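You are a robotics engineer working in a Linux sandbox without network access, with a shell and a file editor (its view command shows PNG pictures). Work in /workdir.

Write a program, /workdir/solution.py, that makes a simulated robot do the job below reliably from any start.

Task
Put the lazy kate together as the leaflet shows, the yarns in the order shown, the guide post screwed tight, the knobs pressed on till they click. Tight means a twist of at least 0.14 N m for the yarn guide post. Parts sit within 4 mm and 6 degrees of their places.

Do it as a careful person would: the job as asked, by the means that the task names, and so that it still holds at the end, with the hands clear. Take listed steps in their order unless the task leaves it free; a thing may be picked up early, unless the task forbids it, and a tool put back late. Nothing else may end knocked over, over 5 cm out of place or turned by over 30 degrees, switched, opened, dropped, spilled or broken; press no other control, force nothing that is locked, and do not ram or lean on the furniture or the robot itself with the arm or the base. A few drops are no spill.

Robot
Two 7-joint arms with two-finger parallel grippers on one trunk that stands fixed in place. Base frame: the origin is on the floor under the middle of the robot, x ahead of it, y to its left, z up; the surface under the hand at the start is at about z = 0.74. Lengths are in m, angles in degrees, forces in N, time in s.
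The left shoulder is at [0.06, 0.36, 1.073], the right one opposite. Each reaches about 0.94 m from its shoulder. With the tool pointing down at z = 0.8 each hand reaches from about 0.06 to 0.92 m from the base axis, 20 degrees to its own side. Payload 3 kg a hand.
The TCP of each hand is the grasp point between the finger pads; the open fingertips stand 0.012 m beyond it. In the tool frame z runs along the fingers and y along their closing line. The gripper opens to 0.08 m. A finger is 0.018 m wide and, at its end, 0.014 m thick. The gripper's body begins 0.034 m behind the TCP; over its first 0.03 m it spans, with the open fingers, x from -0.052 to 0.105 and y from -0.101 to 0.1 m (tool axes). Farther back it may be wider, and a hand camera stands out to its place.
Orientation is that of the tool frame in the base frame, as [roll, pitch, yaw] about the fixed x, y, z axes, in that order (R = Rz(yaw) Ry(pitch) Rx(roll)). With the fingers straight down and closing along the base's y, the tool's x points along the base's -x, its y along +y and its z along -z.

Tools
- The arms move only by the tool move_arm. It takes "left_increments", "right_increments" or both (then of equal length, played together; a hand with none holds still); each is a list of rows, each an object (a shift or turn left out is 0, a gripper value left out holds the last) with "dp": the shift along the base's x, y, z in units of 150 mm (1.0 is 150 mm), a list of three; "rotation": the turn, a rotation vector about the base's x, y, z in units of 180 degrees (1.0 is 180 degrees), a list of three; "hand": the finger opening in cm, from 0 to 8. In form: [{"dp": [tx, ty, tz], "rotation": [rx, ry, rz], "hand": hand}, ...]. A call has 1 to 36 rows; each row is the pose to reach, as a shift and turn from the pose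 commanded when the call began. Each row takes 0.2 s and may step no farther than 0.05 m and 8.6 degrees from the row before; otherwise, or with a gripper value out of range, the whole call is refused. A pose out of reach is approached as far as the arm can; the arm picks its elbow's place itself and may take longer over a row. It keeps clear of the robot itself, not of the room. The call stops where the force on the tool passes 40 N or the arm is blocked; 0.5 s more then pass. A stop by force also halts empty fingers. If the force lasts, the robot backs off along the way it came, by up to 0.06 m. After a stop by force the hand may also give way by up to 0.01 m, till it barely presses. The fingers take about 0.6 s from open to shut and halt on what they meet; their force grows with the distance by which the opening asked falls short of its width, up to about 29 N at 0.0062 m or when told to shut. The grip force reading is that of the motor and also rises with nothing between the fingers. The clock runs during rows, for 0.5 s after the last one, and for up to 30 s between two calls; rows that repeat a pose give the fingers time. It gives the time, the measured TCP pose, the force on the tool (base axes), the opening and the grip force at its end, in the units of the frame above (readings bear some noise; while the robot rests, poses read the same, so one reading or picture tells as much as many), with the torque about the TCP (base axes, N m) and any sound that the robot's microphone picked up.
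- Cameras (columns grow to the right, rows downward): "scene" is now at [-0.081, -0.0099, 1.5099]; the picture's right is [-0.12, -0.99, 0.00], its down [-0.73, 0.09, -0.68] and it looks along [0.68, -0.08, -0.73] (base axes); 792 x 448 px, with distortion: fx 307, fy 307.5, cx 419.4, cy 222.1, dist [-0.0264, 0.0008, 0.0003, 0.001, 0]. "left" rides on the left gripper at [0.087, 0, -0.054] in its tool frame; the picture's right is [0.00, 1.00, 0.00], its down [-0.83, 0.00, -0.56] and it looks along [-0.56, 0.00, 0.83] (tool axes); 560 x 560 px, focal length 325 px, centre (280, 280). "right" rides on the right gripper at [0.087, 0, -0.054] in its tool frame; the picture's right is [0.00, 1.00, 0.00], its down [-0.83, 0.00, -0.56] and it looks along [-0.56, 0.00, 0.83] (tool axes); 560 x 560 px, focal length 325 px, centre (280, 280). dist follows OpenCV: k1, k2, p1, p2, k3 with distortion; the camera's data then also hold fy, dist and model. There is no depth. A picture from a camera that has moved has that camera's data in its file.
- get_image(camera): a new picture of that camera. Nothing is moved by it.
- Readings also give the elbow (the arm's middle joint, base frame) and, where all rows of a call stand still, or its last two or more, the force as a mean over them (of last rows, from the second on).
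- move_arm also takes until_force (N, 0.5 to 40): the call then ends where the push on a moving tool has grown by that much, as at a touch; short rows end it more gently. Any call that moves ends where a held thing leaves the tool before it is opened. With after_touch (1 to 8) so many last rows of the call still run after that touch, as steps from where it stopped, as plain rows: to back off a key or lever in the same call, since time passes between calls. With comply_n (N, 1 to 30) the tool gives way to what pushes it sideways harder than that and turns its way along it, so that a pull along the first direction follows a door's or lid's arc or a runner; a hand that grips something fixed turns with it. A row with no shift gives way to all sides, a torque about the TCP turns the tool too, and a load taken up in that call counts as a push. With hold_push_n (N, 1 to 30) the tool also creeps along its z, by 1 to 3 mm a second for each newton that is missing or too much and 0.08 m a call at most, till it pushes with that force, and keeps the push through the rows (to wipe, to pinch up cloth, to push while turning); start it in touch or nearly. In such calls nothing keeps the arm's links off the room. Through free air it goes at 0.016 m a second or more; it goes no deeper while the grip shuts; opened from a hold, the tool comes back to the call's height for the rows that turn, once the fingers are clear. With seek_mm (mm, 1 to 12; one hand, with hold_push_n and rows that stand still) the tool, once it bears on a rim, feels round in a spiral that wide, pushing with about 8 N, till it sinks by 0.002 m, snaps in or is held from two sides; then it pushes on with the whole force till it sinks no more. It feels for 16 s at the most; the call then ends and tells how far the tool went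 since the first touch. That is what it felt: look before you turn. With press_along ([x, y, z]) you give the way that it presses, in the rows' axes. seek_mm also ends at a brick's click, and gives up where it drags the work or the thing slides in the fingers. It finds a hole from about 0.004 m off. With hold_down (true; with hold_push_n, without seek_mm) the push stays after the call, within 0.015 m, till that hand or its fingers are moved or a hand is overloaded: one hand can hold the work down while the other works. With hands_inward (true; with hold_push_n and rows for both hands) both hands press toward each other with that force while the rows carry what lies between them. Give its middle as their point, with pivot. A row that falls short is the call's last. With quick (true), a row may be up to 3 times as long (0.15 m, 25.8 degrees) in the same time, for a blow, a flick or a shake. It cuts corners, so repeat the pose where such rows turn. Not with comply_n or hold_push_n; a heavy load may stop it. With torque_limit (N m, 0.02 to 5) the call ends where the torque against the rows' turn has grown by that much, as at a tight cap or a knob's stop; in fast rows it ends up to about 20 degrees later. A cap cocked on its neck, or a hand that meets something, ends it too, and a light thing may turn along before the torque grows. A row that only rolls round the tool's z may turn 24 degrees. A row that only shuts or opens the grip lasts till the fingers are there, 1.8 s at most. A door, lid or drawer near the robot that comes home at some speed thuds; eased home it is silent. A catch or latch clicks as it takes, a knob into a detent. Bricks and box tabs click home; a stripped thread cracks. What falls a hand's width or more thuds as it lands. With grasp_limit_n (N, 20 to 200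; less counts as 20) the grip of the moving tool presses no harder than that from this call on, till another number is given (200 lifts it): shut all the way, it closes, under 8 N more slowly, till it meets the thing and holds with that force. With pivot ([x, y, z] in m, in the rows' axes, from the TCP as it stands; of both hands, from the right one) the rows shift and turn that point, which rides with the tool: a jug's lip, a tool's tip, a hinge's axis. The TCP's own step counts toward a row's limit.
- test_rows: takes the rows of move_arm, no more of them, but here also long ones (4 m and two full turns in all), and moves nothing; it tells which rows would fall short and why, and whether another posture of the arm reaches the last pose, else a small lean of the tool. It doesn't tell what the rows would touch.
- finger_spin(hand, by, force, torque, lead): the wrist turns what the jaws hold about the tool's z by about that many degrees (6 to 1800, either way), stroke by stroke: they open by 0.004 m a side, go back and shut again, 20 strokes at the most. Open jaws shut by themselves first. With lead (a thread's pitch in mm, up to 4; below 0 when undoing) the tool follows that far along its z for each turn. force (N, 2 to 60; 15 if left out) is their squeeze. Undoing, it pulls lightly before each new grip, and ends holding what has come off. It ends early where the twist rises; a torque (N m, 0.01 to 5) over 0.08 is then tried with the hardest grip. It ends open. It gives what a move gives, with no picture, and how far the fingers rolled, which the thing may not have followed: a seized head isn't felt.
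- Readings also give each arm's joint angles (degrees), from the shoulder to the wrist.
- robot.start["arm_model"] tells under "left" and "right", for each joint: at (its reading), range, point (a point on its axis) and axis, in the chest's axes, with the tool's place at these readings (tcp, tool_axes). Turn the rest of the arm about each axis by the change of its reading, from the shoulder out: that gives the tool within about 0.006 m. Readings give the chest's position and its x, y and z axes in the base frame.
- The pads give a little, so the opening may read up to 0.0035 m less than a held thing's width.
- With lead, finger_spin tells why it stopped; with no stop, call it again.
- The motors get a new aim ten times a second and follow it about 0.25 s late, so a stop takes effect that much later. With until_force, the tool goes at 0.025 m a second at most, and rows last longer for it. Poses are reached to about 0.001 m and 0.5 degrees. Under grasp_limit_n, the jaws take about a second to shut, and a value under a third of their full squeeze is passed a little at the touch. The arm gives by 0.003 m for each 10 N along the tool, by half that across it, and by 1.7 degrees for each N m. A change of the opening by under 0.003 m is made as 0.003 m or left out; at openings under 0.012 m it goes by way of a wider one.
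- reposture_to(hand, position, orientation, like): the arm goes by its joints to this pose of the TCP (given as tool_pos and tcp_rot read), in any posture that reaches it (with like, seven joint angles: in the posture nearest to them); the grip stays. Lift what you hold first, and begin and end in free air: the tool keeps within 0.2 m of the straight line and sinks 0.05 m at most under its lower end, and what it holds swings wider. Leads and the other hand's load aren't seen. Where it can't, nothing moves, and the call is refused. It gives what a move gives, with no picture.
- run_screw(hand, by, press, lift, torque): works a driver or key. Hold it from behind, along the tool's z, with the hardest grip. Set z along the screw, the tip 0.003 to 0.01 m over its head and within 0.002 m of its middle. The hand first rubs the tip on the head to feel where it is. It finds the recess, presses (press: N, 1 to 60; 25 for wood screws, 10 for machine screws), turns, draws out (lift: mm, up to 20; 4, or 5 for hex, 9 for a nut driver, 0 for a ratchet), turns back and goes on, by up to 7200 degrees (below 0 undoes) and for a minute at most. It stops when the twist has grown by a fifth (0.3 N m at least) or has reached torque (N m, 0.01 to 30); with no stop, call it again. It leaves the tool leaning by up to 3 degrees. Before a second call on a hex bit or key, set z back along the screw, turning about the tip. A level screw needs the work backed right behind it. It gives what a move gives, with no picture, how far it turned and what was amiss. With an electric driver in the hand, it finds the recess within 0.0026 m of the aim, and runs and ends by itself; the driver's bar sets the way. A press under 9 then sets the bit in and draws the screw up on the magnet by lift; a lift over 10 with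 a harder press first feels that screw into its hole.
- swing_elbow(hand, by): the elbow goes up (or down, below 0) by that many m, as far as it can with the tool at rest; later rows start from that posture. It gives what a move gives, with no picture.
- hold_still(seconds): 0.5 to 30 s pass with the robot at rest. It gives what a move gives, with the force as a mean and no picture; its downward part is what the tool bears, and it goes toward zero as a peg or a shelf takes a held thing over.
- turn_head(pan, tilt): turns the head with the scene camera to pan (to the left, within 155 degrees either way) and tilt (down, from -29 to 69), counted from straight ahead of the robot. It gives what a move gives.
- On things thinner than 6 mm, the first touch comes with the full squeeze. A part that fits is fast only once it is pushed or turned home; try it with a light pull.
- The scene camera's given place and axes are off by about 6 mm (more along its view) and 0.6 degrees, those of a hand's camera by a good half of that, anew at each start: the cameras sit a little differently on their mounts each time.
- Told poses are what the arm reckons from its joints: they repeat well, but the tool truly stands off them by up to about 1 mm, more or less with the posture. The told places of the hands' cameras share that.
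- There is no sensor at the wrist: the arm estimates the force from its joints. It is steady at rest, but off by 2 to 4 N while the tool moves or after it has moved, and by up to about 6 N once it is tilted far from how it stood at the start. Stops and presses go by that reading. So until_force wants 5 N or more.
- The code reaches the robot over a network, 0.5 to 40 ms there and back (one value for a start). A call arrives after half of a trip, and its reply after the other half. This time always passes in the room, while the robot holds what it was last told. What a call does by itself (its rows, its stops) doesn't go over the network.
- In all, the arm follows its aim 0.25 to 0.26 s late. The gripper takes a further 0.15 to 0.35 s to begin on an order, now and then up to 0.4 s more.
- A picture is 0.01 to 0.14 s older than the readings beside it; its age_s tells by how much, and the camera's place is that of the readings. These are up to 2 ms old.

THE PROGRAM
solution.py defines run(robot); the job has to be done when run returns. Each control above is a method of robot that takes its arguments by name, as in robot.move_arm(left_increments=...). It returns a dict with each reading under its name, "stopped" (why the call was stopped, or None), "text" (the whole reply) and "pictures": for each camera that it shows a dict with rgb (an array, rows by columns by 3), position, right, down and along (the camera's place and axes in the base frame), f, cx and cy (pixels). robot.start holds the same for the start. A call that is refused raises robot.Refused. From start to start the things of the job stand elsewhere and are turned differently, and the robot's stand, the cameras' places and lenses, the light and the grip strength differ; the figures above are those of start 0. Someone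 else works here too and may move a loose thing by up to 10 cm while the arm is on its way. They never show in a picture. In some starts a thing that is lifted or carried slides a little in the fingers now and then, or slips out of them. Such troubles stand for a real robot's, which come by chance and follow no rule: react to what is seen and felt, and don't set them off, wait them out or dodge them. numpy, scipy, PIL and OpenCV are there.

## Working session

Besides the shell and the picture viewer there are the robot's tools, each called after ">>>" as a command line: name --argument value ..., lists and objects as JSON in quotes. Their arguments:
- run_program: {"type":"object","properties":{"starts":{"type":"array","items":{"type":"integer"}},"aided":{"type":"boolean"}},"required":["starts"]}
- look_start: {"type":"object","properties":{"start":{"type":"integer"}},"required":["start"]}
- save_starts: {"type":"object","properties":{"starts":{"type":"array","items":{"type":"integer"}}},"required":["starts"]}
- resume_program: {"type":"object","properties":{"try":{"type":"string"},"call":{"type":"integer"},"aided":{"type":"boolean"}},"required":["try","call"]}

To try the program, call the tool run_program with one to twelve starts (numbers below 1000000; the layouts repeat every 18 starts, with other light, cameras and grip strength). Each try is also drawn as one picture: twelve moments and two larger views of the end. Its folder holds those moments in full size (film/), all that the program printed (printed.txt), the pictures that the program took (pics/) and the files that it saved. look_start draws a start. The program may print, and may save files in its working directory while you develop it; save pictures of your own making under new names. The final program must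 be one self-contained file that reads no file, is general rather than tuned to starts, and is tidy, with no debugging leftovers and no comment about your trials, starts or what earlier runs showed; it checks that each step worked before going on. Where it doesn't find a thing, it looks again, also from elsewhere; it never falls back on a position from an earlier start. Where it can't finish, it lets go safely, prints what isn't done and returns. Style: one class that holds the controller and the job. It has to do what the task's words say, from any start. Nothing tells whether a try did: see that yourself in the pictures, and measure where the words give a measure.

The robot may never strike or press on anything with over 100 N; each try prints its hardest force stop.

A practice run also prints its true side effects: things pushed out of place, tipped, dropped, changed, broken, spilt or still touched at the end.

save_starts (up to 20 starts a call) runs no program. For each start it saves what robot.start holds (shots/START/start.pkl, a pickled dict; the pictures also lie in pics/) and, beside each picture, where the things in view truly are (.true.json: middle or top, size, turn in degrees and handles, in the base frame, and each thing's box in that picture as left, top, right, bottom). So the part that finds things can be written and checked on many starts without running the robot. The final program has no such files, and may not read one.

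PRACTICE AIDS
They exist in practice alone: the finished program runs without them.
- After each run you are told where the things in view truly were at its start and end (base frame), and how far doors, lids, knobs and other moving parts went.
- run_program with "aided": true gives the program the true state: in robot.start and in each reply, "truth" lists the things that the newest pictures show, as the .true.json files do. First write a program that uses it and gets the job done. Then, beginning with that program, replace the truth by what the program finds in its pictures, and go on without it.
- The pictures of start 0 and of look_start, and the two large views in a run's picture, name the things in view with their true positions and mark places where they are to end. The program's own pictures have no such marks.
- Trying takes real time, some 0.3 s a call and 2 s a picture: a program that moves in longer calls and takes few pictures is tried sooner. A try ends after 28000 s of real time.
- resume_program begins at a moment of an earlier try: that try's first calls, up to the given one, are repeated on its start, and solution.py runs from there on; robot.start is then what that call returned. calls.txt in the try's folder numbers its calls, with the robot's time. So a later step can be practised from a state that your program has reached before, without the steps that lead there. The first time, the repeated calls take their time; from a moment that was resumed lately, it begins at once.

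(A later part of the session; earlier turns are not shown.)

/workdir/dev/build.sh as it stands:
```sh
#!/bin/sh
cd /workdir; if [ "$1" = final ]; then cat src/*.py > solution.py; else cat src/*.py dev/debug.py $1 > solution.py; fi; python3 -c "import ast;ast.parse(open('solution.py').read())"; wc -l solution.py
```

>>> run_program --starts '[1012,1013,1014,1015,1016,1017,1018,1019,1020,1021,1022,1023]'

```text
start 1012: the program ran to its end; ended at 962 s after 589 calls; force stops 0; side effects: none; picture: runs/032_start1012/film.png
truly, at the start (base frame, m): steel spindle middle [0.685, 0.245, 0.814], turned -90.0 degrees; cork brake pad middle [0.512, 0.429, 0.752], turned 132.0 degrees; red yarn bobbin middle [0.586, -0.22, 0.788], turned -97.0 degrees; steel spindle middle [0.685, 0.3, 0.814], turned -90.0 degrees; cork brake pad middle [0.586, 0.376, 0.752], turned -85.0 degrees; white yarn bobbin middle [0.502, -0.177, 0.788], turned 28.0 degrees; steel spindle middle [0.685, 0.355, 0.814], turned -90.0 degrees; cork brake pad middle [0.504, 0.243, 0.752], turned -43.0 degrees; blue yarn bobbin middle [0.602, -0.298, 0.788], turned 1.0 degrees; end knob middle [0.725, 0.309, 0.759], turned -111.0 degrees; end knob middle [0.738, 0.4, 0.759], turned 48.0 degrees; end knob middle [0.583, 0.232, 0.759], turned 137.0 degrees; yarn guide post middle [0.472, -0.282, 0.761], turned 121.0 degrees; kate base middle [0.575, 0.03, 0.77], turned -90.0 degrees; grey work board middle [0.595, 0.03, 0.757], turned -90.0 degrees; lazy kate leaflet middle [0.892, 0.043, 0.873], turned -86.0 degrees
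truly, at the end (base frame, m): red yarn bobbin middle [0.597, 0.124, 0.827], turned -96.0 degrees; white yarn bobbin middle [0.598, 0.029, 0.827], turned 44.0 degrees; blue yarn bobbin middle [0.598, -0.066, 0.827], turned 1.0 degrees; end knob middle [0.598, -0.067, 0.883], turned -139.0 degrees; end knob middle [0.598, 0.029, 0.883], turned 33.0 degrees; end knob middle [0.597, 0.125, 0.883], turned 137.0 degrees; yarn guide post middle [0.527, 0.03, 0.816], turned 90.0 degrees
The guide post is in its place.
The right spindle is in its place.
The middle spindle is in its place.
The left spindle is in its place.
The right cork pad is in its place.
The middle cork pad is in its place.
The left cork pad is in its place.
The right bobbin is in its place.
The middle bobbin is in its place.
The left bobbin is in its place.
The right knob is in its place.
The middle knob is in its place.
The left knob is in its place.
The lazy kate is assembled.

start 1013: the program ran to its end; ended at 1003 s after 583 calls; force stops 0; side effects: none; picture: runs/032_start1013/film.png
truly, at the start (base frame, m): steel spindle middle [0.735, 0.095, 0.814], turned -90.0 degrees; cork brake pad middle [0.776, 0.263, 0.752], turned 144.0 degrees; red yarn bobbin middle [0.603, -0.332, 0.788], turned -64.0 degrees; steel spindle middle [0.735, 0.15, 0.814], turned -90.0 degrees; cork brake pad middle [0.485, -0.065, 0.751], turned 14.0 degrees; white yarn bobbin middle [0.813, -0.492, 0.786], turned -59.0 degrees; steel spindle middle [0.735, 0.205, 0.814], turned -90.0 degrees; cork brake pad middle [0.793, 0.123, 0.752], turned 114.0 degrees; blue yarn bobbin middle [0.634, -0.535, 0.785], turned 54.0 degrees; end knob middle [0.492, -0.178, 0.759], turned -169.0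 degrees; end knob middle [0.656, 0.247, 0.759], turned 13.0 degrees; end knob middle [0.581, 0.173, 0.759], turned -61.0 degrees; yarn guide post middle [0.502, -0.432, 0.761], turned -128.0 degrees; kate base middle [0.625, -0.12, 0.77], turned -90.0 degrees; grey work board middle [0.645, -0.12, 0.757], turned -90.0 degrees
truly, at the end (base frame, m): red yarn bobbin middle [0.646, -0.026, 0.827], turned -48.0 degrees; cork brake pad middle [0.646, -0.215, 0.782], turned 16.0 degrees; white yarn bobbin middle [0.646, -0.121, 0.827], turned -13.0 degrees; cork brake pad middle [0.646, -0.121, 0.782], turned 130.0 degrees; blue yarn bobbin middle [0.647, -0.216, 0.827], turned 55.0 degrees; end knob middle [0.647, -0.216, 0.883], turned -170.0 degrees; end knob middle [0.646, -0.121, 0.883], turned 15.0 degrees; end knob middle [0.646, -0.025, 0.883], turned -64.0 degrees; yarn guide post middle [0.576, -0.12, 0.816], turned 89.0 degrees
The guide post is in its place.
The right spindle is in its place.
The middle spindle is in its place.
The left spindle is in its place.
The right cork pad is in its place.
The middle cork pad is in its place.
The left cork pad is in its place.
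The right bobbin is in its place.
The middle bobbin is in its place.
The left bobbin is in its place.
The right knob is in its place.
The middle knob is in its place.
The left knob is in its place.
The lazy kate is assembled.

start 1014: the program ran to its end; ended at 1008 s after 583 calls; force stops 0; side effects: none; picture: runs/032_start1014/film.png
truly, at the start (base frame, m): steel spindle middle [0.685, 0.195, 0.814], turned -90.0 degrees; cork brake pad middle [0.621, 0.391, 0.75], turned 78.0 degrees; red yarn bobbin middle [0.653, -0.418, 0.788], turned 2.0 degrees; steel spindle middle [0.685, 0.25, 0.814], turned -90.0 degrees; cork brake pad middle [0.443, 0.026, 0.752], turned 84.0 degrees; white yarn bobbin middle [0.575, -0.31, 0.788], turned 63.0 degrees; steel spindle middle [0.685, 0.305, 0.814], turned -90.0 degrees; cork brake pad middle [0.576, 0.181, 0.752], turned -93.0 degrees; blue yarn bobbin middle [0.747, -0.292, 0.788], turned -31.0 degrees; end knob middle [0.398, 0.135, 0.751], turned 60.0 degrees; end knob middle [0.564, 0.364, 0.759], turned -38.0 degrees; end knob middle [0.723, 0.339, 0.759], turned 168.0 degrees; yarn guide post middle [0.45, -0.309, 0.761], turned -27.0 degrees; kate base middle [0.575, -0.02, 0.77], turned -90.0 degrees; grey work board middle [0.595, -0.02, 0.757], turned -90.0 degrees; lazy kate leaflet middle [0.884, -0.02, 0.873], turned -90.0 degrees
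truly, at the end (base frame, m): steel spindle middle [0.597, -0.116, 0.819], turned -92.0 degrees; red yarn bobbin middle [0.597, 0.074, 0.827], turned 33.0 degrees; steel spindle middle [0.597, -0.02, 0.819], turned -92.0 degrees; cork brake pad middle [0.597, -0.115, 0.782], turned 118.0 degrees; white yarn bobbin middle [0.597, -0.021, 0.827], turned 78.0 degrees; blue yarn bobbin middle [0.596, -0.117, 0.827], turned -16.0 degrees; end knob middle [0.597, -0.02, 0.883], turned -31.0 degrees; end knob middle [0.597, -0.116, 0.883], turned -37.0 degrees; end knob middle [0.597, 0.075, 0.883], turned 153.0 degrees; yarn guide post middle [0.527, -0.021, 0.816], turned 86.0 degrees
The guide post is in its place.
The right spindle is in its place.
The middle spindle is in its place.
The left spindle is in its place.
The right cork pad is in its place.
The middle cork pad is in its place.
The left cork pad is in its place.
The right bobbin is in its place.
The middle bobbin is in its place.
The left bobbin is in its place.
The right knob is in its place.
The middle knob is in its place.
The left knob is in its place.
The lazy kate is assembled.

start 1015: the program ran to its end; ended at 953 s after 575 calls; force stops 0; side effects: none; picture: runs/032_start1015/film.png
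truly, at the start (base frame, m): steel spindle middle [0.785, 0.145, 0.814], turned -90.0 degrees; cork brake pad middle [0.846, 0.283, 0.752], turned -99.0 degrees; red yarn bobbin middle [0.783, -0.332, 0.788], turned 7.0 degrees; steel spindle middle [0.785, 0.2, 0.814], turned -90.0 degrees; cork brake pad middle [0.545, 0.042, 0.752], turned 165.0 degrees; white yarn bobbin middle [0.678, -0.422, 0.788], turned 80.0 degrees; steel spindle middle [0.785, 0.255, 0.814], turned -90.0 degrees; cork brake pad middle [0.585, 0.128, 0.752], turned 19.0 degrees; blue yarn bobbin middle [0.847, -0.414, 0.788], turned -139.0 degrees; end knob middle [0.561, -0.084, 0.759], turned -69.0 degrees; end knob middle [0.662, 0.16, 0.759], turned -90.0 degrees; end knob middle [0.641, 0.107, 0.759], turned -80.0 degrees; yarn guide post middle [0.564, -0.424, 0.761], turned -28.0 degrees; kate base middle [0.675, -0.07, 0.77], turned -90.0 degrees; grey work board middle [0.695, -0.07, 0.757], turned -90.0 degrees
truly, at the end (base frame, m): red yarn bobbin middle [0.697, 0.024, 0.827], turned 37.0 degrees; cork brake pad middle [0.697, -0.165, 0.782], turned 165.0 degrees; white yarn bobbin middle [0.697, -0.071, 0.827], turned 95.0 degrees; cork brake pad middle [0.698, -0.071, 0.782], turned 34.0 degrees; blue yarn bobbin middle [0.697, -0.166, 0.827], turned -125.0 degrees; end knob middle [0.697, -0.165, 0.883], turned -99.0 degrees; end knob middle [0.697, -0.07, 0.883], turned -45.0 degrees; end knob middle [0.698, 0.023, 0.883], turned -80.0 degrees; yarn guide post middle [0.627, -0.07, 0.816], turned 95.0 degrees
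The guide post is in its place.
The right spindle is in its place.
The middle spindle is in its place.
The left spindle is in its place.
The right cork pad is in its place.
The middle cork pad is in its place.
The left cork pad is in its place.
The right bobbin is in its place.
The middle bobbin is in its place.
The left bobbin is in its place.
The right knob is in its place.
The middle knob is in its place.
The left knob is in its place.
The lazy kate is assembled.

start 1016: the program ran to its end; ended at 967 s after 588 calls; force stops 0; side effects: none; picture: runs/032_start1016/film.png
truly, at the start (base frame, m): steel spindle middle [0.685, 0.195, 0.814], turned -90.0 degrees; cork brake pad middle [0.461, 0.017, 0.752], turned 0.0 degrees; red yarn bobbin middle [0.664, -0.25, 0.788], turned 121.0 degrees; steel spindle middle [0.685, 0.25, 0.814], turned -90.0 degrees; cork brake pad middle [0.511, 0.244, 0.752], turned -100.0 degrees; white yarn bobbin middle [0.479, -0.26, 0.788], turned 132.0 degrees; steel spindle middle [0.685, 0.305, 0.814], turned -90.0 degrees; cork brake pad middle [0.594, 0.37, 0.752], turned -133.0 degrees; blue yarn bobbin middle [0.698, -0.437, 0.785], turned 40.0 degrees; end knob middle [0.728, 0.223, 0.759], turned 66.0 degrees; end knob middle [0.508, 0.182, 0.759], turned 119.0 degrees; end knob middle [0.513, 0.371, 0.759], turned 149.0 degrees; yarn guide post middle [0.539, -0.35, 0.761], turned 161.0 degrees; kate base middle [0.575, -0.02, 0.77], turned -90.0 degrees; lazy kate leaflet middle [0.884, -0.002, 0.873], turned -89.0 degrees; grey work board middle [0.595, -0.02, 0.757], turned -90.0 degrees
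truly, at the end (base frame, m): cork brake pad middle [0.599, -0.115, 0.782], turned 30.0 degrees; red yarn bobbin middle [0.598, 0.074, 0.827], turned 121.0 degrees; white yarn bobbin middle [0.599, -0.021, 0.827], turned 131.0 degrees; blue yarn bobbin middle [0.599, -0.115, 0.827], turned 41.0 degrees; end knob middle [0.598, 0.075, 0.883], turned 111.0 degrees; end knob middle [0.599, -0.115, 0.883], turned 74.0 degrees; end knob middle [0.598, -0.021, 0.883], turned 149.0 degrees; yarn guide post middle [0.528, -0.021, 0.816], turned -90.0 degrees
The guide post is in its place.
The right spindle is in its place.
The middle spindle is in its place.
The left spindle is in its place.
The right cork pad is in its place.
The middle cork pad is in its place.
The left cork pad is in its place.
The right bobbin is in its place.
The middle bobbin is in its place.
The left bobbin is in its place.
The right knob is in its place.
The middle knob is in its place.
The left knob is in its place.
The lazy kate is assembled.

start 1017: the program ran to its end; ended at 969 s after 584 calls; force stops 0; side effects: none; picture: runs/032_start1017/film.png
truly, at the start (base frame, m): steel spindle middle [0.685, 0.195, 0.814], turned -90.0 degrees; cork brake pad middle [0.503, 0.244, 0.752], turned -47.0 degrees; red yarn bobbin middle [0.459, -0.112, 0.788], turned 176.0 degrees; steel spindle middle [0.685, 0.25, 0.814], turned -90.0 degrees; cork brake pad middle [0.748, 0.209, 0.752], turned -166.0 degrees; white yarn bobbin middle [0.451, -0.216, 0.788], turned 72.0 degrees; steel spindle middle [0.685, 0.305, 0.814], turned -90.0 degrees; cork brake pad middle [0.641, 0.345, 0.752], turned -113.0 degrees; blue yarn bobbin middle [0.722, -0.258, 0.788],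 turned 32.0 degrees; end knob middle [0.453, 0.402, 0.752], turned 1.0 degrees; end knob middle [0.419, 0.021, 0.752], turned -92.0 degrees; end knob middle [0.454, 0.155, 0.759], turned 123.0 degrees; yarn guide post middle [0.516, -0.323, 0.761], turned -51.0 degrees; kate base middle [0.575, -0.02, 0.77], turned -90.0 degrees; grey work board middle [0.595, -0.02, 0.757], turned -90.0 degrees
truly, at the end (base frame, m): steel spindle middle [0.597, -0.115, 0.819], turned -91.0 degrees; red yarn bobbin middle [0.595, 0.074, 0.827], turned 176.0 degrees; cork brake pad middle [0.596, -0.115, 0.782], turned -167.0 degrees; white yarn bobbin middle [0.596, -0.021, 0.827], turned 118.0 degrees; blue yarn bobbin middle [0.596, -0.115, 0.827], turned 32.0 degrees; end knob middle [0.596, -0.021, 0.883], turned -32.0 degrees; end knob middle [0.596, 0.074, 0.883], turned -5.0 degrees; end knob middle [0.597, -0.115, 0.883], turned 124.0 degrees; yarn guide post middle [0.526, -0.021, 0.816], turned 88.0 degrees
The guide post is in its place.
The right spindle is in its place.
The middle spindle is in its place.
The left spindle is in its place.
The right cork pad is in its place.
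The middle cork pad is in its place.
The left cork pad is in its place.
The right bobbin is in its place.
The middle bobbin is in its place.
The left bobbin is in its place.
The right knob is in its place.
The middle knob is in its place.
The left knob is in its place.
The lazy kate is assembled.

start 1018: the program ran to its end; ended at 953 s after 582 calls; force stops 1, the hardest at 40 N; side effects: none; picture: runs/032_start1018/film.png
truly, at the start (base frame, m): steel spindle middle [0.685, 0.095, 0.814], turned -90.0 degrees; cork brake pad middle [0.444, -0.127, 0.752], turned 79.0 degrees; red yarn bobbin middle [0.727, -0.438, 0.788], turned 165.0 degrees; steel spindle middle [0.685, 0.15, 0.814], turned -90.0 degrees; cork brake pad middle [0.636, 0.192, 0.752], turned 148.0 degrees; white yarn bobbin middle [0.539, -0.325, 0.788], turned -153.0 degrees; steel spindle middle [0.685, 0.205, 0.814], turned -90.0 degrees; cork brake pad middle [0.656, 0.277, 0.752], turned 157.0 degrees; blue yarn bobbin middle [0.577, -0.487, 0.788], turned -7.0 degrees; end knob middle [0.495, 0.077, 0.759], turned -115.0 degrees; end knob middle [0.492, 0.192, 0.759], turned -16.0 degrees; end knob middle [0.547, 0.25, 0.759], turned 59.0 degrees; yarn guide post middle [0.455, -0.452, 0.761], turned -49.0 degrees; kate base middle [0.575, -0.12, 0.77], turned -90.0 degrees; grey work board middle [0.595, -0.12, 0.757], turned -90.0 degrees; lazy kate leaflet middle [0.871, -0.157, 0.873], turned -88.0 degrees
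truly, at the end (base frame, m): steel spindle middle [0.596, -0.215, 0.819], turned -104.0 degrees; cork brake pad middle [0.597, -0.216, 0.782], turned 79.0 degrees; red yarn bobbin middle [0.597, -0.026, 0.827], turned 165.0 degrees; cork brake pad middle [0.597, -0.12, 0.782], turned 133.0 degrees; white yarn bobbin middle [0.597, -0.121, 0.827], turned -162.0 degrees; blue yarn bobbin middle [0.597, -0.216, 0.827], turned -6.0 degrees; end knob middle [0.597, -0.027, 0.883], turned -116.0 degrees; end knob middle [0.597, -0.215, 0.883], turned -16.0 degrees; end knob middle [0.597, -0.121, 0.883], turned 58.0 degrees; yarn guide post middle [0.526, -0.12, 0.816], turned 89.0 degrees
The guide post is in its place.
The right spindle is in its place.
The middle spindle is in its place.
The left spindle is in its place.
The right cork pad is in its place.
The middle cork pad is in its place.
The left cork pad is in its place.
The right bobbin is in its place.
The middle bobbin is in its place.
Setback: the bobbin isn't where it was seen
The left bobbin is in its place.
The right knob is in its place.
The middle knob is in its place.
The left knob is in its place.
The lazy kate is assembled.

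start 1019: the program ran to its end; ended at 1007 s after 594 calls; force stops 0; side effects: none; picture: runs/032_start1019/film.png
truly, at the start (base frame, m): steel spindle middle [0.685, 0.095, 0.814], turned -90.0 degrees; cork brake pad middle [0.462, 0.103, 0.752], turned 93.0 degrees; red yarn bobbin middle [0.423, -0.274, 0.785], turned -168.0 degrees; steel spindle middle [0.685, 0.15, 0.814], turned -90.0 degrees; cork brake pad middle [0.613, 0.256, 0.752], turned -127.0 degrees; white yarn bobbin middle [0.455, -0.099, 0.788], turned -175.0 degrees; steel spindle middle [0.685, 0.205, 0.814], turned -90.0 degrees; cork brake pad middle [0.731, 0.276, 0.752], turned 110.0 degrees; blue yarn bobbin middle [0.463, -0.385, 0.788], turned 49.0 degrees; end knob middle [0.747, 0.144, 0.759], turned -35.0 degrees; end knob middle [0.549, 0.165, 0.759], turned 123.0 degrees; end knob middle [0.449, 0.011, 0.759], turned -80.0 degrees; yarn guide post middle [0.463, -0.464, 0.761], turned 29.0 degrees; kate base middle [0.575, -0.12, 0.77], turned -90.0 degrees; grey work board middle [0.595, -0.12, 0.757], turned -90.0 degrees; lazy kate leaflet middle [0.888, -0.12, 0.873], turned -92.0 degrees
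truly, at the end (base frame, m): steel spindle middle [0.596, -0.215, 0.819], turned -89.0 degrees; cork brake pad middle [0.596, -0.215, 0.782], turned 93.0 degrees; red yarn bobbin middle [0.596, -0.026, 0.827], turned -138.0 degrees; steel spindle middle [0.597, -0.121, 0.819], turned -90.0 degrees; cork brake pad middle [0.597, -0.12, 0.782], turned -128.0 degrees; white yarn bobbin middle [0.597, -0.121, 0.827], turned -174.0 degrees; blue yarn bobbin middle [0.597, -0.215, 0.827], turned 49.0 degrees; end knob middle [0.597, -0.025, 0.883], turned -35.0 degrees; end knob middle [0.597, -0.121, 0.883], turned 123.0 degrees; end knob middle [0.596, -0.215, 0.883], turned -78.0 degrees; yarn guide post middle [0.527, -0.12, 0.816], turned -87.0 degrees
The guide post is in its place.
The right spindle is in its place.
The middle spindle is in its place.
The left spindle is in its place.
The right cork pad is in its place.
Setback: the cork pad isn't where it was
The middle cork pad is in its place.
The left cork pad is in its place.
The right bobbin is in its place.
The middle bobbin is in its place.
The left bobbin is in its place.
The right knob is in its place.
The middle knob is in its place.
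The left knob is in its place.
The lazy kate is assembled.

start 1020: the program ran to its end; ended at 1010 s after 595 calls; force stops 0; side effects: none; picture: runs/032_start1020/film.png
truly, at the start (base frame, m): steel spindle middle [0.785, 0.095, 0.814], turned -90.0 degrees; cork brake pad middle [0.599, 0.246, 0.752], turned -94.0 degrees; red yarn bobbin middle [0.554, -0.314, 0.788], turned 119.0 degrees; steel spindle middle [0.785, 0.15, 0.814], turned -90.0 degrees; cork brake pad middle [0.857, 0.243, 0.751], turned -146.0 degrees; white yarn bobbin middle [0.767, -0.497, 0.788], turned 102.0 degrees; steel spindle middle [0.785, 0.205, 0.814], turned -90.0 degrees; cork brake pad middle [0.746, 0.275, 0.752], turned -41.0 degrees; blue yarn bobbin middle [0.687, -0.461, 0.788], turned -66.0 degrees; end knob middle [0.712, 0.137, 0.759], turned 22.0 degrees; end knob middle [0.576, 0.118, 0.759], turned 54.0 degrees; end knob middle [0.84, 0.141, 0.759], turned -112.0 degrees; yarn guide post middle [0.599, -0.444, 0.761], turned -126.0 degrees; kate base middle [0.675, -0.12, 0.77], turned -90.0 degrees; grey work board middle [0.695, -0.12, 0.757], turned -90.0 degrees; lazy kate leaflet middle [0.982, -0.212, 0.873], turned -93.0 degrees
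truly, at the end (base frame, m): steel spindle middle [0.696, -0.216, 0.819], turned -89.0 degrees; cork brake pad middle [0.697, -0.215, 0.782], turned -98.0 degrees; red yarn bobbin middle [0.696, -0.025, 0.827], turned 151.0 degrees; steel spindle middle [0.696, -0.12, 0.819], turned -89.0 degrees; white yarn bobbin middle [0.697, -0.121, 0.827], turned 133.0 degrees; cork brake pad middle [0.696, -0.12, 0.782], turned 19.0 degrees; blue yarn bobbin middle [0.696, -0.215, 0.827], turned -68.0 degrees; end knob middle [0.696, -0.216, 0.883], turned 22.0 degrees; end knob middle [0.697, -0.025, 0.883], turned 54.0 degrees; end knob middle [0.696, -0.12, 0.883], turned -128.0 degrees; yarn guide post middle [0.626, -0.12, 0.816], turned 92.0 degrees
The guide post is in its place.
The right spindle is in its place.
The middle spindle is in its place.
The left spindle is in its place.
The right cork pad is in its place.
The middle cork pad is in its place.
The left cork pad is in its place.
The right bobbin is in its place.
The middle bobbin is in its place.
The left bobbin is in its place.
The right knob is in its place.
The middle knob is in its place.
The left knob is in its place.
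The lazy kate is assembled.

start 1021: the program ran to its end; ended at 1003 s after 604 calls; force stops 0; side effects: none; picture: runs/032_start1021/film.png
truly, at the start (base frame, m): steel spindle middle [0.685, 0.145, 0.814], turned -90.0 degrees; cork brake pad middle [0.742, 0.229, 0.752], turned 156.0 degrees; red yarn bobbin middle [0.658, -0.403, 0.788], turned 61.0 degrees; steel spindle middle [0.685, 0.2, 0.814], turned -90.0 degrees; cork brake pad middle [0.533, 0.261, 0.752], turned 88.0 degrees; white yarn bobbin middle [0.531, -0.334, 0.788], turned 64.0 degrees; steel spindle middle [0.685, 0.255, 0.814], turned -90.0 degrees; cork brake pad middle [0.614, 0.238, 0.752], turned 149.0 degrees; blue yarn bobbin middle [0.748, -0.409, 0.788], turned 145.0 degrees; end knob middle [0.46, 0.009, 0.759], turned -13.0 degrees; end knob middle [0.427, 0.059, 0.755], turned 22.0 degrees; end knob middle [0.683, 0.311, 0.759], turned -97.0 degrees; yarn guide post middle [0.51, -0.397, 0.761], turned -105.0 degrees; kate base middle [0.575, -0.07, 0.77], turned -90.0 degrees; grey work board middle [0.595, -0.07, 0.757], turned -90.0 degrees
truly, at the end (base frame, m): steel spindle middle [0.596, -0.166, 0.819], turned -90.0 degrees; red yarn bobbin middle [0.596, 0.024, 0.827], turned 76.0 degrees; white yarn bobbin middle [0.597, -0.071, 0.827], turned 80.0 degrees; cork brake pad middle [0.597, -0.165, 0.782], turned 150.0 degrees; blue yarn bobbin middle [0.596, -0.166, 0.827], turned 145.0 degrees; end knob middle [0.596, -0.166, 0.883], turned 3.0 degrees; end knob middle [0.597, -0.071, 0.883], turned 21.0 degrees; end knob middle [0.596, 0.025, 0.883], turned -97.0 degrees; yarn guide post middle [0.526, -0.071, 0.816], turned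 89.0 degrees
The guide post is in its place.
The right spindle is in its place.
The middle spindle is in its place.
The left spindle is in its place.
The right cork pad is in its place.
The middle cork pad is in its place.
The left cork pad is in its place.
The right bobbin is in its place.
The middle bobbin is in its place.
The left bobbin is in its place.
The right knob is in its place.
The middle knob is in its place.
The left knob is in its place.
The lazy kate is assembled.

start 1022: the program ran to its end; ended at 971 s after 585 calls; force stops 0; side effects: none; picture: runs/032_start1022/film.png
truly, at the start (base frame, m): steel spindle middle [0.685, 0.245, 0.814], turned -90.0 degrees; cork brake pad middle [0.528, 0.434, 0.751], turned -139.0 degrees; red yarn bobbin middle [0.672, -0.356, 0.788], turned -113.0 degrees; steel spindle middle [0.685, 0.3, 0.814], turned -90.0 degrees; cork brake pad middle [0.436, 0.208, 0.751], turned 154.0 degrees; white yarn bobbin middle [0.45, -0.168, 0.788], turned 157.0 degrees; steel spindle middle [0.685, 0.355, 0.814], turned -90.0 degrees; cork brake pad middle [0.734, 0.255, 0.752], turned -117.0 degrees; blue yarn bobbin middle [0.767, -0.239, 0.785], turned 99.0 degrees; end knob middle [0.473, -0.052, 0.759], turned -122.0 degrees; end knob middle [0.692, 0.419, 0.759], turned -38.0 degrees; end knob middle [0.747, 0.326, 0.759], turned 63.0 degrees; yarn guide post middle [0.514, -0.278, 0.761], turned 36.0 degrees; kate base middle [0.575, 0.03, 0.77], turned -90.0 degrees; grey work board middle [0.595, 0.03, 0.757], turned -90.0 degrees
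truly, at the end (base frame, m): steel spindle middle [0.597, -0.065, 0.819], turned -87.0 degrees; red yarn bobbin middle [0.597, 0.124, 0.827], turned -97.0 degrees; steel spindle middle [0.598, 0.029, 0.82], turned -88.0 degrees; white yarn bobbin middle [0.597, 0.029, 0.827], turned -172.0 degrees; blue yarn bobbin middle [0.597, -0.066, 0.827], turned 115.0 degrees; end knob middle [0.597, -0.065, 0.883], turned -149.0 degrees; end knob middle [0.598, 0.028, 0.883], turned -54.0 degrees; end knob middle [0.597, 0.125, 0.883], turned 63.0 degrees; yarn guide post middle [0.527, 0.03, 0.816], turned -88.0 degrees
Setback: the guide post has slipped out of the fingers
The guide post is in its place.
The right spindle is in its place.
The middle spindle is in its place.
The left spindle is in its place.
The right cork pad is in its place.
The middle cork pad is in its place.
The left cork pad is in its place.
The right bobbin is in its place.
The middle bobbin is in its place.
The left bobbin is in its place.
The right knob is in its place.
The middle knob is in its place.
The left knob is in its place.
The lazy kate is assembled.

start 1023: the program ran to its end; ended at 1061 s after 640 calls; force stops 0; side effects: none; picture: runs/032_start1023/film.png
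truly, at the start (base frame, m): steel spindle middle [0.785, 0.195, 0.814], turned -90.0 degrees; cork brake pad middle [0.555, 0.058, 0.752], turned 89.0 degrees; red yarn bobbin middle [0.555, -0.268, 0.788], turned 99.0 degrees; steel spindle middle [0.785, 0.25, 0.814], turned -90.0 degrees; cork brake pad middle [0.69, 0.307, 0.752], turned -153.0 degrees; white yarn bobbin middle [0.553, -0.151, 0.788], turned 104.0 degrees; steel spindle middle [0.785, 0.305, 0.814], turned -90.0 degrees; cork brake pad middle [0.569, 0.206, 0.752], turned -176.0 degrees; blue yarn bobbin middle [0.776, -0.346, 0.788], turned 160.0 degrees; end knob middle [0.696, 0.392, 0.755], turned 131.0 degrees; end knob middle [0.643, 0.225, 0.759], turned 109.0 degrees; end knob middle [0.77, 0.36, 0.759], turned 157.0 degrees; yarn guide post middle [0.645, -0.385, 0.761], turned -159.0 degrees; kate base middle [0.675, -0.02, 0.77], turned -90.0 degrees; grey work board middle [0.695, -0.02, 0.757], turned -90.0 degrees
truly, at the end (base frame, m): steel spindle middle [0.697, -0.116, 0.82], turned -151.0 degrees; cork brake pad middle [0.696, -0.115, 0.782], turned 104.0 degrees; red yarn bobbin middle [0.697, 0.074, 0.827], turned 54.0 degrees; white yarn bobbin middle [0.696, -0.021, 0.827], turned 91.0 degrees; blue yarn bobbin middle [0.697, -0.116, 0.827], turned -139.0 degrees; end knob middle [0.697, -0.116, 0.883], turned 41.0 degrees; end knob middle [0.697, -0.02, 0.883], turned 106.0 degrees; end knob middle [0.698, 0.073, 0.883], turned 156.0 degrees; yarn guide post middle [0.627, -0.02, 0.816], turned 82.0 degrees
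Setback: the guide post isn't where it was
The guide post is in its place.
Setback: the spindle has slipped out of the fingers
The right spindle is in its place.
The middle spindle is in its place.
The left spindle is in its place.
The right cork pad is in its place.
The middle cork pad is in its place.
The left cork pad is in its place.
The right bobbin is in its place.
The middle bobbin is in its place.
The left bobbin is in its place.
The right knob is in its place.
The middle knob is in its place.
The left knob is in its place.
The lazy kate is assembled.
```

```bash
cd /workdir; ls runs/032_start1018 | head; grep -n -i "stop\|force" runs/032_start1018/calls.txt | grep -v until_force | head; sed -n 1,5p runs/032_start1018/calls.txt | cut -c1-250; cat dev/replay.py
```

```text
calls.txt
film
film.png
pics
printed.txt
solution.py
1 0.1 s test_rows
2 2.6 s move_arm
3 2.6 s test_rows
4 4.3 s move_arm
5 4.3 s get_image
exec(open('/workdir/dev/lib.py').read())
CAMR=np.c_[[0,1,0],unit(np.array([-.83,0,-.56])),unit(np.array([-.56,0,.83]))]
def pic(run,n):
    f=glob.glob(f'/workdir/runs/{run}/pics/{n:03d}_[lr]*.json')[0]; j=json.load(open(f)); j['rgb']=np.array(Image.open(f[:-4]+'png').convert('RGB')); j['hand']='left' if 'left' in f else 'right'; return j
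def pics(run): return sorted(int(os.path.basename(f)[:3]) for f in glob.glob(f'/workdir/runs/{run}/pics/*_[lr]*.json'))[2:]
def rv(run,n,M=None,W=None,gap=0.08):
    j=pic(run,n); v=make_view(j,(M or {}).get(j['hand'],np.zeros(6))); v.raw=j['rgb']; v.hand=j['hand']; v.n=n
    R=v.told.R@CAMR.T; v.tool=pose(v.told.p-R@LENS,R)
    if W and j['hand'] in W: v.white=W[j['hand']]
    for c in box_corners(hand_boxes(gap)[:5]): mask_out(v,to_world(v.tool,c))
    return v
def setup(run):
    f=f'/workdir/runs/{run}/setup.pk'
    if os.path.exists(f): return ld(f)
    P=pics(run); L=[n for n in P if pic(run,n)['hand']=='left']
    base=find_flat(rv(run,P[0]),base_edges,pose([.62,-.05,.7775]),(.18,.22),range(-36,37,3)); M={}
    for h,ns in (('right',P[1:7]),('left',L[:6])):
        vs,px=[],[]
        for n in ns:
            v=rv(run,n); b=find_flat(v,base_edges,base,(.025,.025),range(-3,4)); bs=[fit_bush([v],x) for x in to_world(b,BUSHES)]
            if min(x.score for x in bs)>.35: vs.append(v); px.append(project(v,[x.p for x in bs]))
        M[h],base,e=calibrate(vs,px,base)
    g=pose(base.p-BASE_HEIGHT*UP); b=find_flat(rv(run,P[7],M),board_edges,g,(.14,.14),range(-6,7)); board=pose([*b.p[:2],g.p[2]],b.R)
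    middle=to_world(board,[.27,0,0])*[1,1,0]; middle[2]=TABLE_Z+.15*np.sin(np.radians(60))+.004
    leaf=find_flat(rv(run,P[8],M),leaflet_edges,pose(middle,board.R@turn('y',-60)),(.1,.2),range(-12,13,2))
    sc=make_scene(base,board,leaf,[]); W={}
    for h,n in (('right',P[7]),('left',L[6])):
        v=rv(run,n,M); pts=to_world(board,level_grid((0,0),BOARD_HALF,0.,.005)).reshape(-1,3); bare=floor_under(sc.slabs,pts)<board.p[2]+MM
        W[h]=np.median(tone_at(v,pts[bare&in_sight(v,pts)]),axis=0)
    S=Record(base=pose(base.p,base.R),board=board,leaflet=pose(leaf.p,leaf.R),M=M,W=W,P=P,L=L); pickle.dump(S,open(f,'wb')); return S
def aim_of(v,z=.748): return on_level(v,np.array([v.centre]),z)[0]
def ds(p): return f"{p.shape.name} {np.round(p.p,3)} ax{np.round(p.R[:,2],2)} s{getattr(p,'score',0):.2f}/{getattr(p,'colour',0):.2f}"
```

View /workdir/runs/032_start1018/film.png

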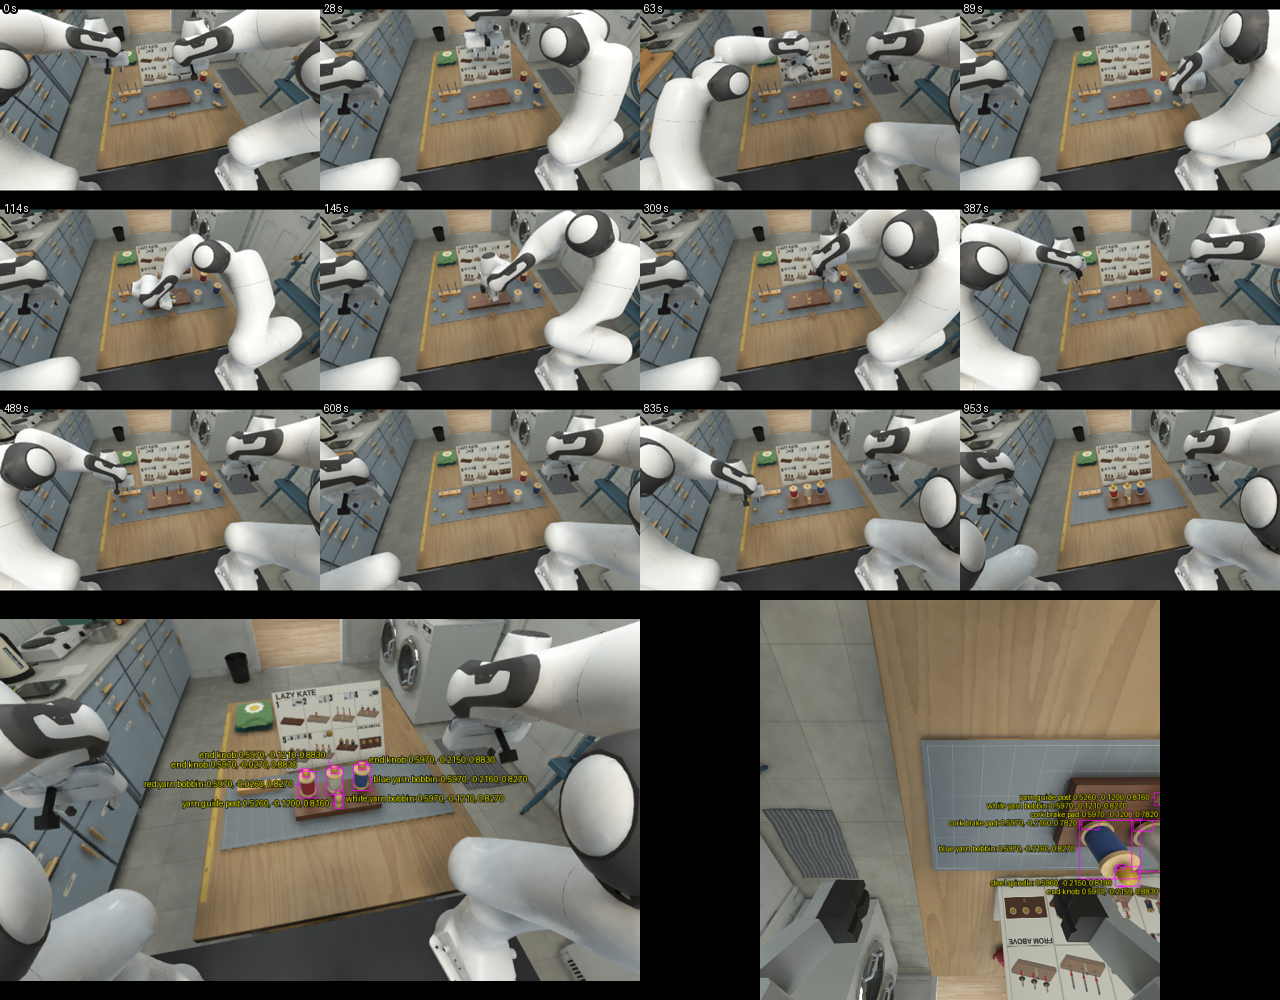

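```bash
cd /workdir && cat dev/debug.py && dev/build.sh
```

```text
# ======== dev only
import pickle, time, traceback
def _r(v,n=1): return np.round(np.asarray(v,float),n).tolist()
TN={'guide post':'guide post','spindle':'spindle','cork pad':'cork','bobbin':'bobbin','knob':'knob'}
def install(A,save=True):
    A.n=0; A.truth=[]; A.known={}; A.inhand=''; A.clock=0; A.t0=time.time()
    def log(*a): print(f'[{A.clock:.0f}|{A.n}]',*a)
    A.log=log
    def err(shape,p,R=None):
        c=[t for t in A.truth if TN[shape.name] in t['name']]
        if not c: return ''
        t=min(c,key=lambda t:np.linalg.norm(np.array(t['centre'])-p)); q=p+(R[:,2]*0.010 if shape is POST and R is not None else 0)
        return f"err{_r((q-t['centre'])*1000)} T{t['tilt']}"
    def ds(p): return f"{p.shape.name} {_r(p.p,4)} ax{_r(p.R[:,2],2)} s{getattr(p,'score',0):.2f}/{getattr(p,'colour',0):.2f} y{p.yarn} {err(p.shape,p.p,p.R)}"
    def wrap(name,after=None,before=None):
        f=getattr(A,name)
        def g(*a,**k):
            if before: before(*a,**k)
            r=f(*a,**k)
            if after: after(r,*a,**k)
            return r
        setattr(A,name,g)
    def wrapg(name,after):
        f=globals()[name]; f=getattr(f,'orig',f)
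        def g(*a,**k):
            r=f(*a,**k); after(r,*a,**k); return r
        g.orig=f; globals()[name]=g
    def rd(reply):
        A.clock=reply.get('clock',A.clock)
        if reply.get('truth') and reply.get('pictures'):
            t=reply['truth']; A.truth=t.get('things',t) if isinstance(t,dict) else t
            H=A.holder()
            for x in A.truth:
                c=np.array(x['centre'])
                if H and TN[H.held.shape.name] in x['name'] and np.linalg.norm(c-H.tool.p)<.055 and np.linalg.norm(c-compose(H.tool,H.held).p)<.04:
                    A.inhand=f"TRUE{_r(to_local(H.tool,c)*1000)} T{x['tilt']}"; continue
                K=A.known.setdefault(x['name'],[])
                if not any(np.linalg.norm(c-k)<.003 for k in K):
                    if len(K)>=(3 if any(w in x['name'] for w in('spindle','cork','knob')) else 1) and not (A.base and any(np.linalg.norm(c-to_world(A.base,s.middle))<.017 and TN[s.shape.name] in x['name'] for s in A.filled())):
                        log('  TRUTH moved',x['name'],x['centre'],'T',x['tilt'],'yaw',x['yaw'])
                    K.append(c)
        if reply.get('pictures'): A.pic=reply['pictures']
        ex=[l[:170] for l in reply['text'].split('\n') if l.startswith(('heard','stopped')) or 'seek' in l or 'rolled' in l or 'sank' in l]
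        if ex or reply.get('stopped'):
            h=[h for h in A.hands if not h.parked][0]
            log('   !',[e[:110] for e in ex] or str(reply.get('stopped'))[:150],_r(h.tool.p,4),'F',_r(h.force),'gap',h.gap)
    wrap('take_readings',lambda r,reply:rd(reply))
    def sv(v,hand):
        A.n+=1; v.n=A.n
        if save:
            pic=dict(A.pic[hand.name]); pic['rgb']=cv2.imencode('.jpg',np.ascontiguousarray(pic['rgb']),[1,97,cv2.IMWRITE_JPEG_SAMPLING_FACTOR,cv2.IMWRITE_JPEG_SAMPLING_FACTOR_444])[1]
            pk=lambda p:p and dict(shape=p.shape.name,p=p.p,R=p.R,yarn=p.yarn)
            pr=lambda p:p and (p.p,p.R)
            pickle.dump(dict(pic=pic,mount=hand.mount,white=hand.white,tool=pr(hand.tool),gap=hand.gap,hand=hand.name,held=pk(hand.held),truth=A.truth,base=pr(A.base),board=pr(A.board),leaflet=pr(A.leaflet),parts=[pk(p) for p in A.scene().parts] if A.base else [],yarns=A.yarns),open(f'v{A.n:03d}.pk','wb'))
    wrap('look',sv)
    wrap('find_base',lambda r,h:log('base',_r(A.base.p,4),f'{heading(A.base.R[:,0]):.1f} s{A.base.score:.2f}'))
    wrapg('calibrate',lambda r,v,*a:log('cal',len(v),_r(r[0]*1000),_r(r[1].p,4),f'rms {r[2]:.2f}'))
    wrap('find_board',lambda r,h:log('board',_r(A.board.p,4),_r(heading(A.board.R[:,0]))))
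    wrap('read_leaflet',lambda r,h:log('leaflet',_r(A.leaflet.p,3),_r(A.yarns,2)))
    wrapg('spot_parts',lambda r,*a:[log('  spot',ds(p)) for p in r])
    wrapg('refit_part',lambda r,p,v,*a:log('  refit',len(v),ds(r[0]),f'lead {r[1]:.2f}'))
    wrap('inspect',lambda r,h,p:r.shape is BOBBIN and log('  yarn',r.yarn))
    def fh(r,held,views):
        w=compose(views[-1].tool,r); d=turn_between(held,r)
        log('  held',f's{r.score:.2f}',_r(r.p*1000),'d',_r((r.p-held.p)*1000),f'slant {slant_of(r):.1f} (was {slant_of(held):.1f}) roll {np.degrees(r.R[1,2]):.1f}',err(r.shape,w.p,w.R),A.inhand)
    wrapg('fit_held',fh)
    wrapg('fit_tip',lambda r,v,b,s:log('  tip',_r((r[0]-to_world(b,s.mouth))*1000),f's{r[1]:.2f}'))
    def ff(r,v,e,s,g):
        if g<0.002: log('  base',_r((r.p-s.p)*1000),f'{heading(r.R[:,0]):.2f} s{r.score:.2f} n{r.count}')
    wrapg('fit_flat',ff)
    def lw(r,h,w,step,f): log('  lower: left',_r((h.tool.p-w[-1].p)*1000),'F',_r(h.force),'att',_r(angles_of(h,h.tool),0),h.name,f'el{elbow_lean(h):.0f}')
    wrap('lower',lw)
    wrap('reachable',lambda r,h,w:r or log('  unreachable',h.name,[(_r(x.p,3),_r(angles_of(h,x),0)) for x in w[-2:]]))
    wrap('pick_up',lambda r,h,p,s:log('PICKED',p.shape.name,h.name,'gap',h.gap))
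    wrap('set_down',lambda r,h,p:log('SET DOWN',ds(A.loose[-1])))
    wrap('press',lambda r,h,m:log('  pressed',A.fastened,_r(h.tool.p,4),_r(h.force)))
    wrap('examine',lambda r,h,s:log('  exam',r and (ds(r),_r((to_local(A.base,r.p)-s.middle)*1000))))
    wrap('tighten',lambda r,h,p:log('  tightened',A.fastened))
    def cl(r,c,**k):
        if c=='swing_elbow':
            h=[h for h in A.hands if h.name==k['hand']][0]; log('  elbow',h.name,f'{A.lean:.0f}->{elbow_lean(h):.0f}',_r(h.elbow,2),r[h.name+'_joint angles'],r['stopped'])
    def clb(c,**k):
        if c=='swing_elbow': A.lean=elbow_lean([h for h in A.hands if h.name==k['hand']][0])
    wrap('call',cl,clb)
    wrap('secure',lambda r,s:s.shape is POST and log('  post truth',[(t['centre'],t['yaw']) for t in A.truth if 'post' in t['name']]))
    wrap('lose_part',None,lambda h:log('LOST',h.held.shape.name,_r(h.tool.p,3),'gap',h.gap))
    wrapg('fit_eyelet',lambda r,p,v:None)
def chaos(A,plan,seed):
    rng=np.random.default_rng(seed); go=A.go; st=dict(armed=False)
    pu=A.pick_up
    def pick(h,p,s):
        pu(h,p,s); st['armed']=plan.get(p.shape.name,0)>0 and (s.name,) not in st
        if st['armed']: st[(s.name,)]=1
    def g(hand,wps,step,gap=None):
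        if hand.held and st['armed'] and step==CARRY_STEP:
            st['armed']=False; plan[hand.held.shape.name]-=1
            path=path_through(hand,wps,step); path=path[:max(1,int(len(path)*rng.uniform(.15,1)))]
            for i in range(0,len(path),20): A.play(hand,rows_for(hand,path[i:i+20]))
            A.log('CHAOS drop',hand.held.shape.name,_r(hand.tool.p,3))
            A.grip(hand,hand.held.shape.width+.008); A.robot.hold_still(seconds=1)
            if hand.held.shape is SPINDLE and rng.random()<.8: A.play(hand,rows_for(hand,[shifted(hand.tool,UP*.025*k) for k in(1,2)]))
            A.grip(hand,0)
        go(hand,wps,step,gap)
    A.go=g; A.pick_up=pick
CHAOS={}; UPTO=13
def run(robot):
    A=KateAssembler(robot); install(A); del SEATS[UPTO:]
    if CHAOS: chaos(A,dict(CHAOS),int(abs(robot.start['right_tool_pos'][0])*1e4))
    lines=[]; pr=print; last=['']
    def p2(*a,**k):
        s=' '.join(map(str,a)); pr(*a,**k)
        if s.startswith(('Setback','Giving','Not done','The lazy','The hands')) and s!=last[0]: lines.append(f'{A.clock:.0f}:'+s[:70].replace('Setback: ','')); last[0]=s
    globals()['print']=p2
    try: A.assemble()
    except Exception: traceback.print_exc(file=__import__('sys').stdout); lines.append(traceback.format_exc()[-300:])
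    globals()['print']=pr
    print(' '*2600); print('; '.join(lines)[-900:])
    print('clock',A.clock,'pics',A.n,'real',round(time.time()-A.t0))
2264 solution.py
```

>>> run_program --starts '[1018]'

```text
start 1018: the program ran to its end; ended at 928 s after 565 calls; force stops 0; side effects: none; picture: runs/033_start1018/film.png
truly, at the start (base frame, m): steel spindle middle [0.685, 0.095, 0.814], turned -90.0 degrees; cork brake pad middle [0.444, -0.127, 0.752], turned 79.0 degrees; red yarn bobbin middle [0.727, -0.438, 0.788], turned 165.0 degrees; steel spindle middle [0.685, 0.15, 0.814], turned -90.0 degrees; cork brake pad middle [0.636, 0.192, 0.752], turned 148.0 degrees; white yarn bobbin middle [0.539, -0.325, 0.788], turned -153.0 degrees; steel spindle middle [0.685, 0.205, 0.814], turned -90.0 degrees; cork brake pad middle [0.656, 0.277, 0.752], turned 157.0 degrees; blue yarn bobbin middle [0.577, -0.487, 0.788], turned -7.0 degrees; end knob middle [0.495, 0.077, 0.759], turned -115.0 degrees; end knob middle [0.492, 0.192, 0.759], turned -16.0 degrees; end knob middle [0.547, 0.25, 0.759], turned 59.0 degrees; yarn guide post middle [0.455, -0.452, 0.761], turned -49.0 degrees; kate base middle [0.575, -0.12, 0.77], turned -90.0 degrees; grey work board middle [0.595, -0.12, 0.757], turned -90.0 degrees; lazy kate leaflet middle [0.871, -0.157, 0.873], turned -88.0 degrees
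truly, at the end (base frame, m): steel spindle middle [0.596, -0.216, 0.819], turned -105.0 degrees; cork brake pad middle [0.597, -0.215, 0.782], turned 94.0 degrees; red yarn bobbin middle [0.596, -0.025, 0.827], turned -78.0 degrees; cork brake pad middle [0.596, -0.12, 0.782], turned 133.0 degrees; white yarn bobbin middle [0.596, -0.121, 0.827], turned -150.0 degrees; blue yarn bobbin middle [0.596, -0.216, 0.827], turned -3.0 degrees; end knob middle [0.596, -0.025, 0.883], turned -115.0 degrees; end knob middle [0.596, -0.216, 0.883], turned -31.0 degrees; end knob middle [0.596, -0.12, 0.883], turned 60.0 degrees; yarn guide post middle [0.526, -0.121, 0.816], turned 91.0 degrees
                                                                                                                                                                                                                                                                                                                                                                                                                                                                                                                                                                                                                                                                                                                                                                                                                                                                                                                                                                                                                                                                                                                                                                                                                                                                                                                                                                                                                                                                                                                                                                                                                                                                                                                                                                     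                                                                                                                                                                                                                                                                                                                                                                                                                                                                                                                                                                                                                                                                                                                                                               
928:The lazy kate is assembled.
clock 928.1 pics 122 real 1338
```

```bash
cd /workdir && python3 - <<'E'
def rd(f):
    L=[l.split() for l in open(f)]; out=[];t=0
    for l in L:
        if l[3]!='test_rows': out.append((int(l[0]),float(l[1]),l[3],round(float(l[1])-t,1)))
        t=float(l[1])
    return out
def groups(c):
    G=[];g=[];n=0
    for x in c:
        if x[2]=='get_image': n+=1;G.append((n,x[0],x[1],g));g=[]
        else: g.append(x[3])
    return G
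A=groups(rd('runs/032_start1018/calls.txt'));B=groups(rd('runs/033_start1018/calls.txt'))
for a,b in zip(A,B):
    if len(a[3])!=len(b[3]): print(a,'|',b[0],b[3])
    if a[0]>100: break
print(len(A),len(B))
E
grep -n "!" runs/033_start1018/printed.txt | cut -c1-220 | head -40
```

```text
(40, 163, 325.8, [2.6, 4.5, 1.3, 1.0, 1.9, 1.4]) | 40 [2.5, 3.0, 0.9, 3.6, 1.1, 1.9, 1.4]
(98, 423, 729.8, [1.7]) | 98 [2.4, 1.6, 2.2, 1.3, 4.6, 2.9]
(100, 429, 737.2, [1.4]) | 100 [3.1, 4.5, 4.5, 2.9, 1.2, 1.7, 1.4]
(101, 437, 751.9, [2.4, 1.8, 2.3, 1.4, 4.5, 2.1]) | 101 [3.5]
127 122
34:[147|30]    ! ['stopped in row 16 (right hand): the force on the tool changed by as much as was asked; the commanded pose now '] [0.526, -0.1212, 0.8258] F [0.4, 0.6, 0.6] gap 0.0258
35:[149|30]    ! ['stopped in row 4 (right hand): the force on the tool changed by as much as was asked; the commanded pose now l'] [0.5259, -0.1209, 0.8258] F [-0.5, -1.2, 0.9] gap 0.0258
40:[231|32]    ! ['fingers rolled: 1080.0'] [0.5257, -0.1205, 0.8225] F [-0.6, 0.2, 1.5] gap 0.0407
41:[278|32]    ! ['fingers rolled: 364.0', 'stopped: the twist at the wrist rose to the torque asked for'] [0.5254, -0.1207, 0.8214] F [0.4, -0.9, 0.6] gap 0.0399
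54:[323|39]    ! ['stopped in row 12 (right hand): the force on the tool changed by as much as was asked; the commanded pose now '] [0.5956, -0.2144, 0.8749] F [-0.4, -0.3, -0.4] gap 0.0099
165:[807|106]    ! ['stopped in row 16 (right hand): the force on the tool changed by as much as was asked; the commanded pose now '] [0.5954, -0.2142, 0.8863] F [-0.8, 0.2, 0.7] gap 0.0239
167:[813|106]    ! ['heard: snap'] [0.5968, -0.2139, 0.8847] F [-1.4, -0.9, 18.6] gap 0.0239
182:[867|113]    ! ['heard: snap'] [0.5966, -0.1225, 0.8847] F [-0.9, 1.7, 12.1] gap 0.0239
197:[915|120]    ! ['heard: snap'] [0.5965, -0.0262, 0.8848] F [-0.8, 1.0, 15.0] gap 0.0239
```

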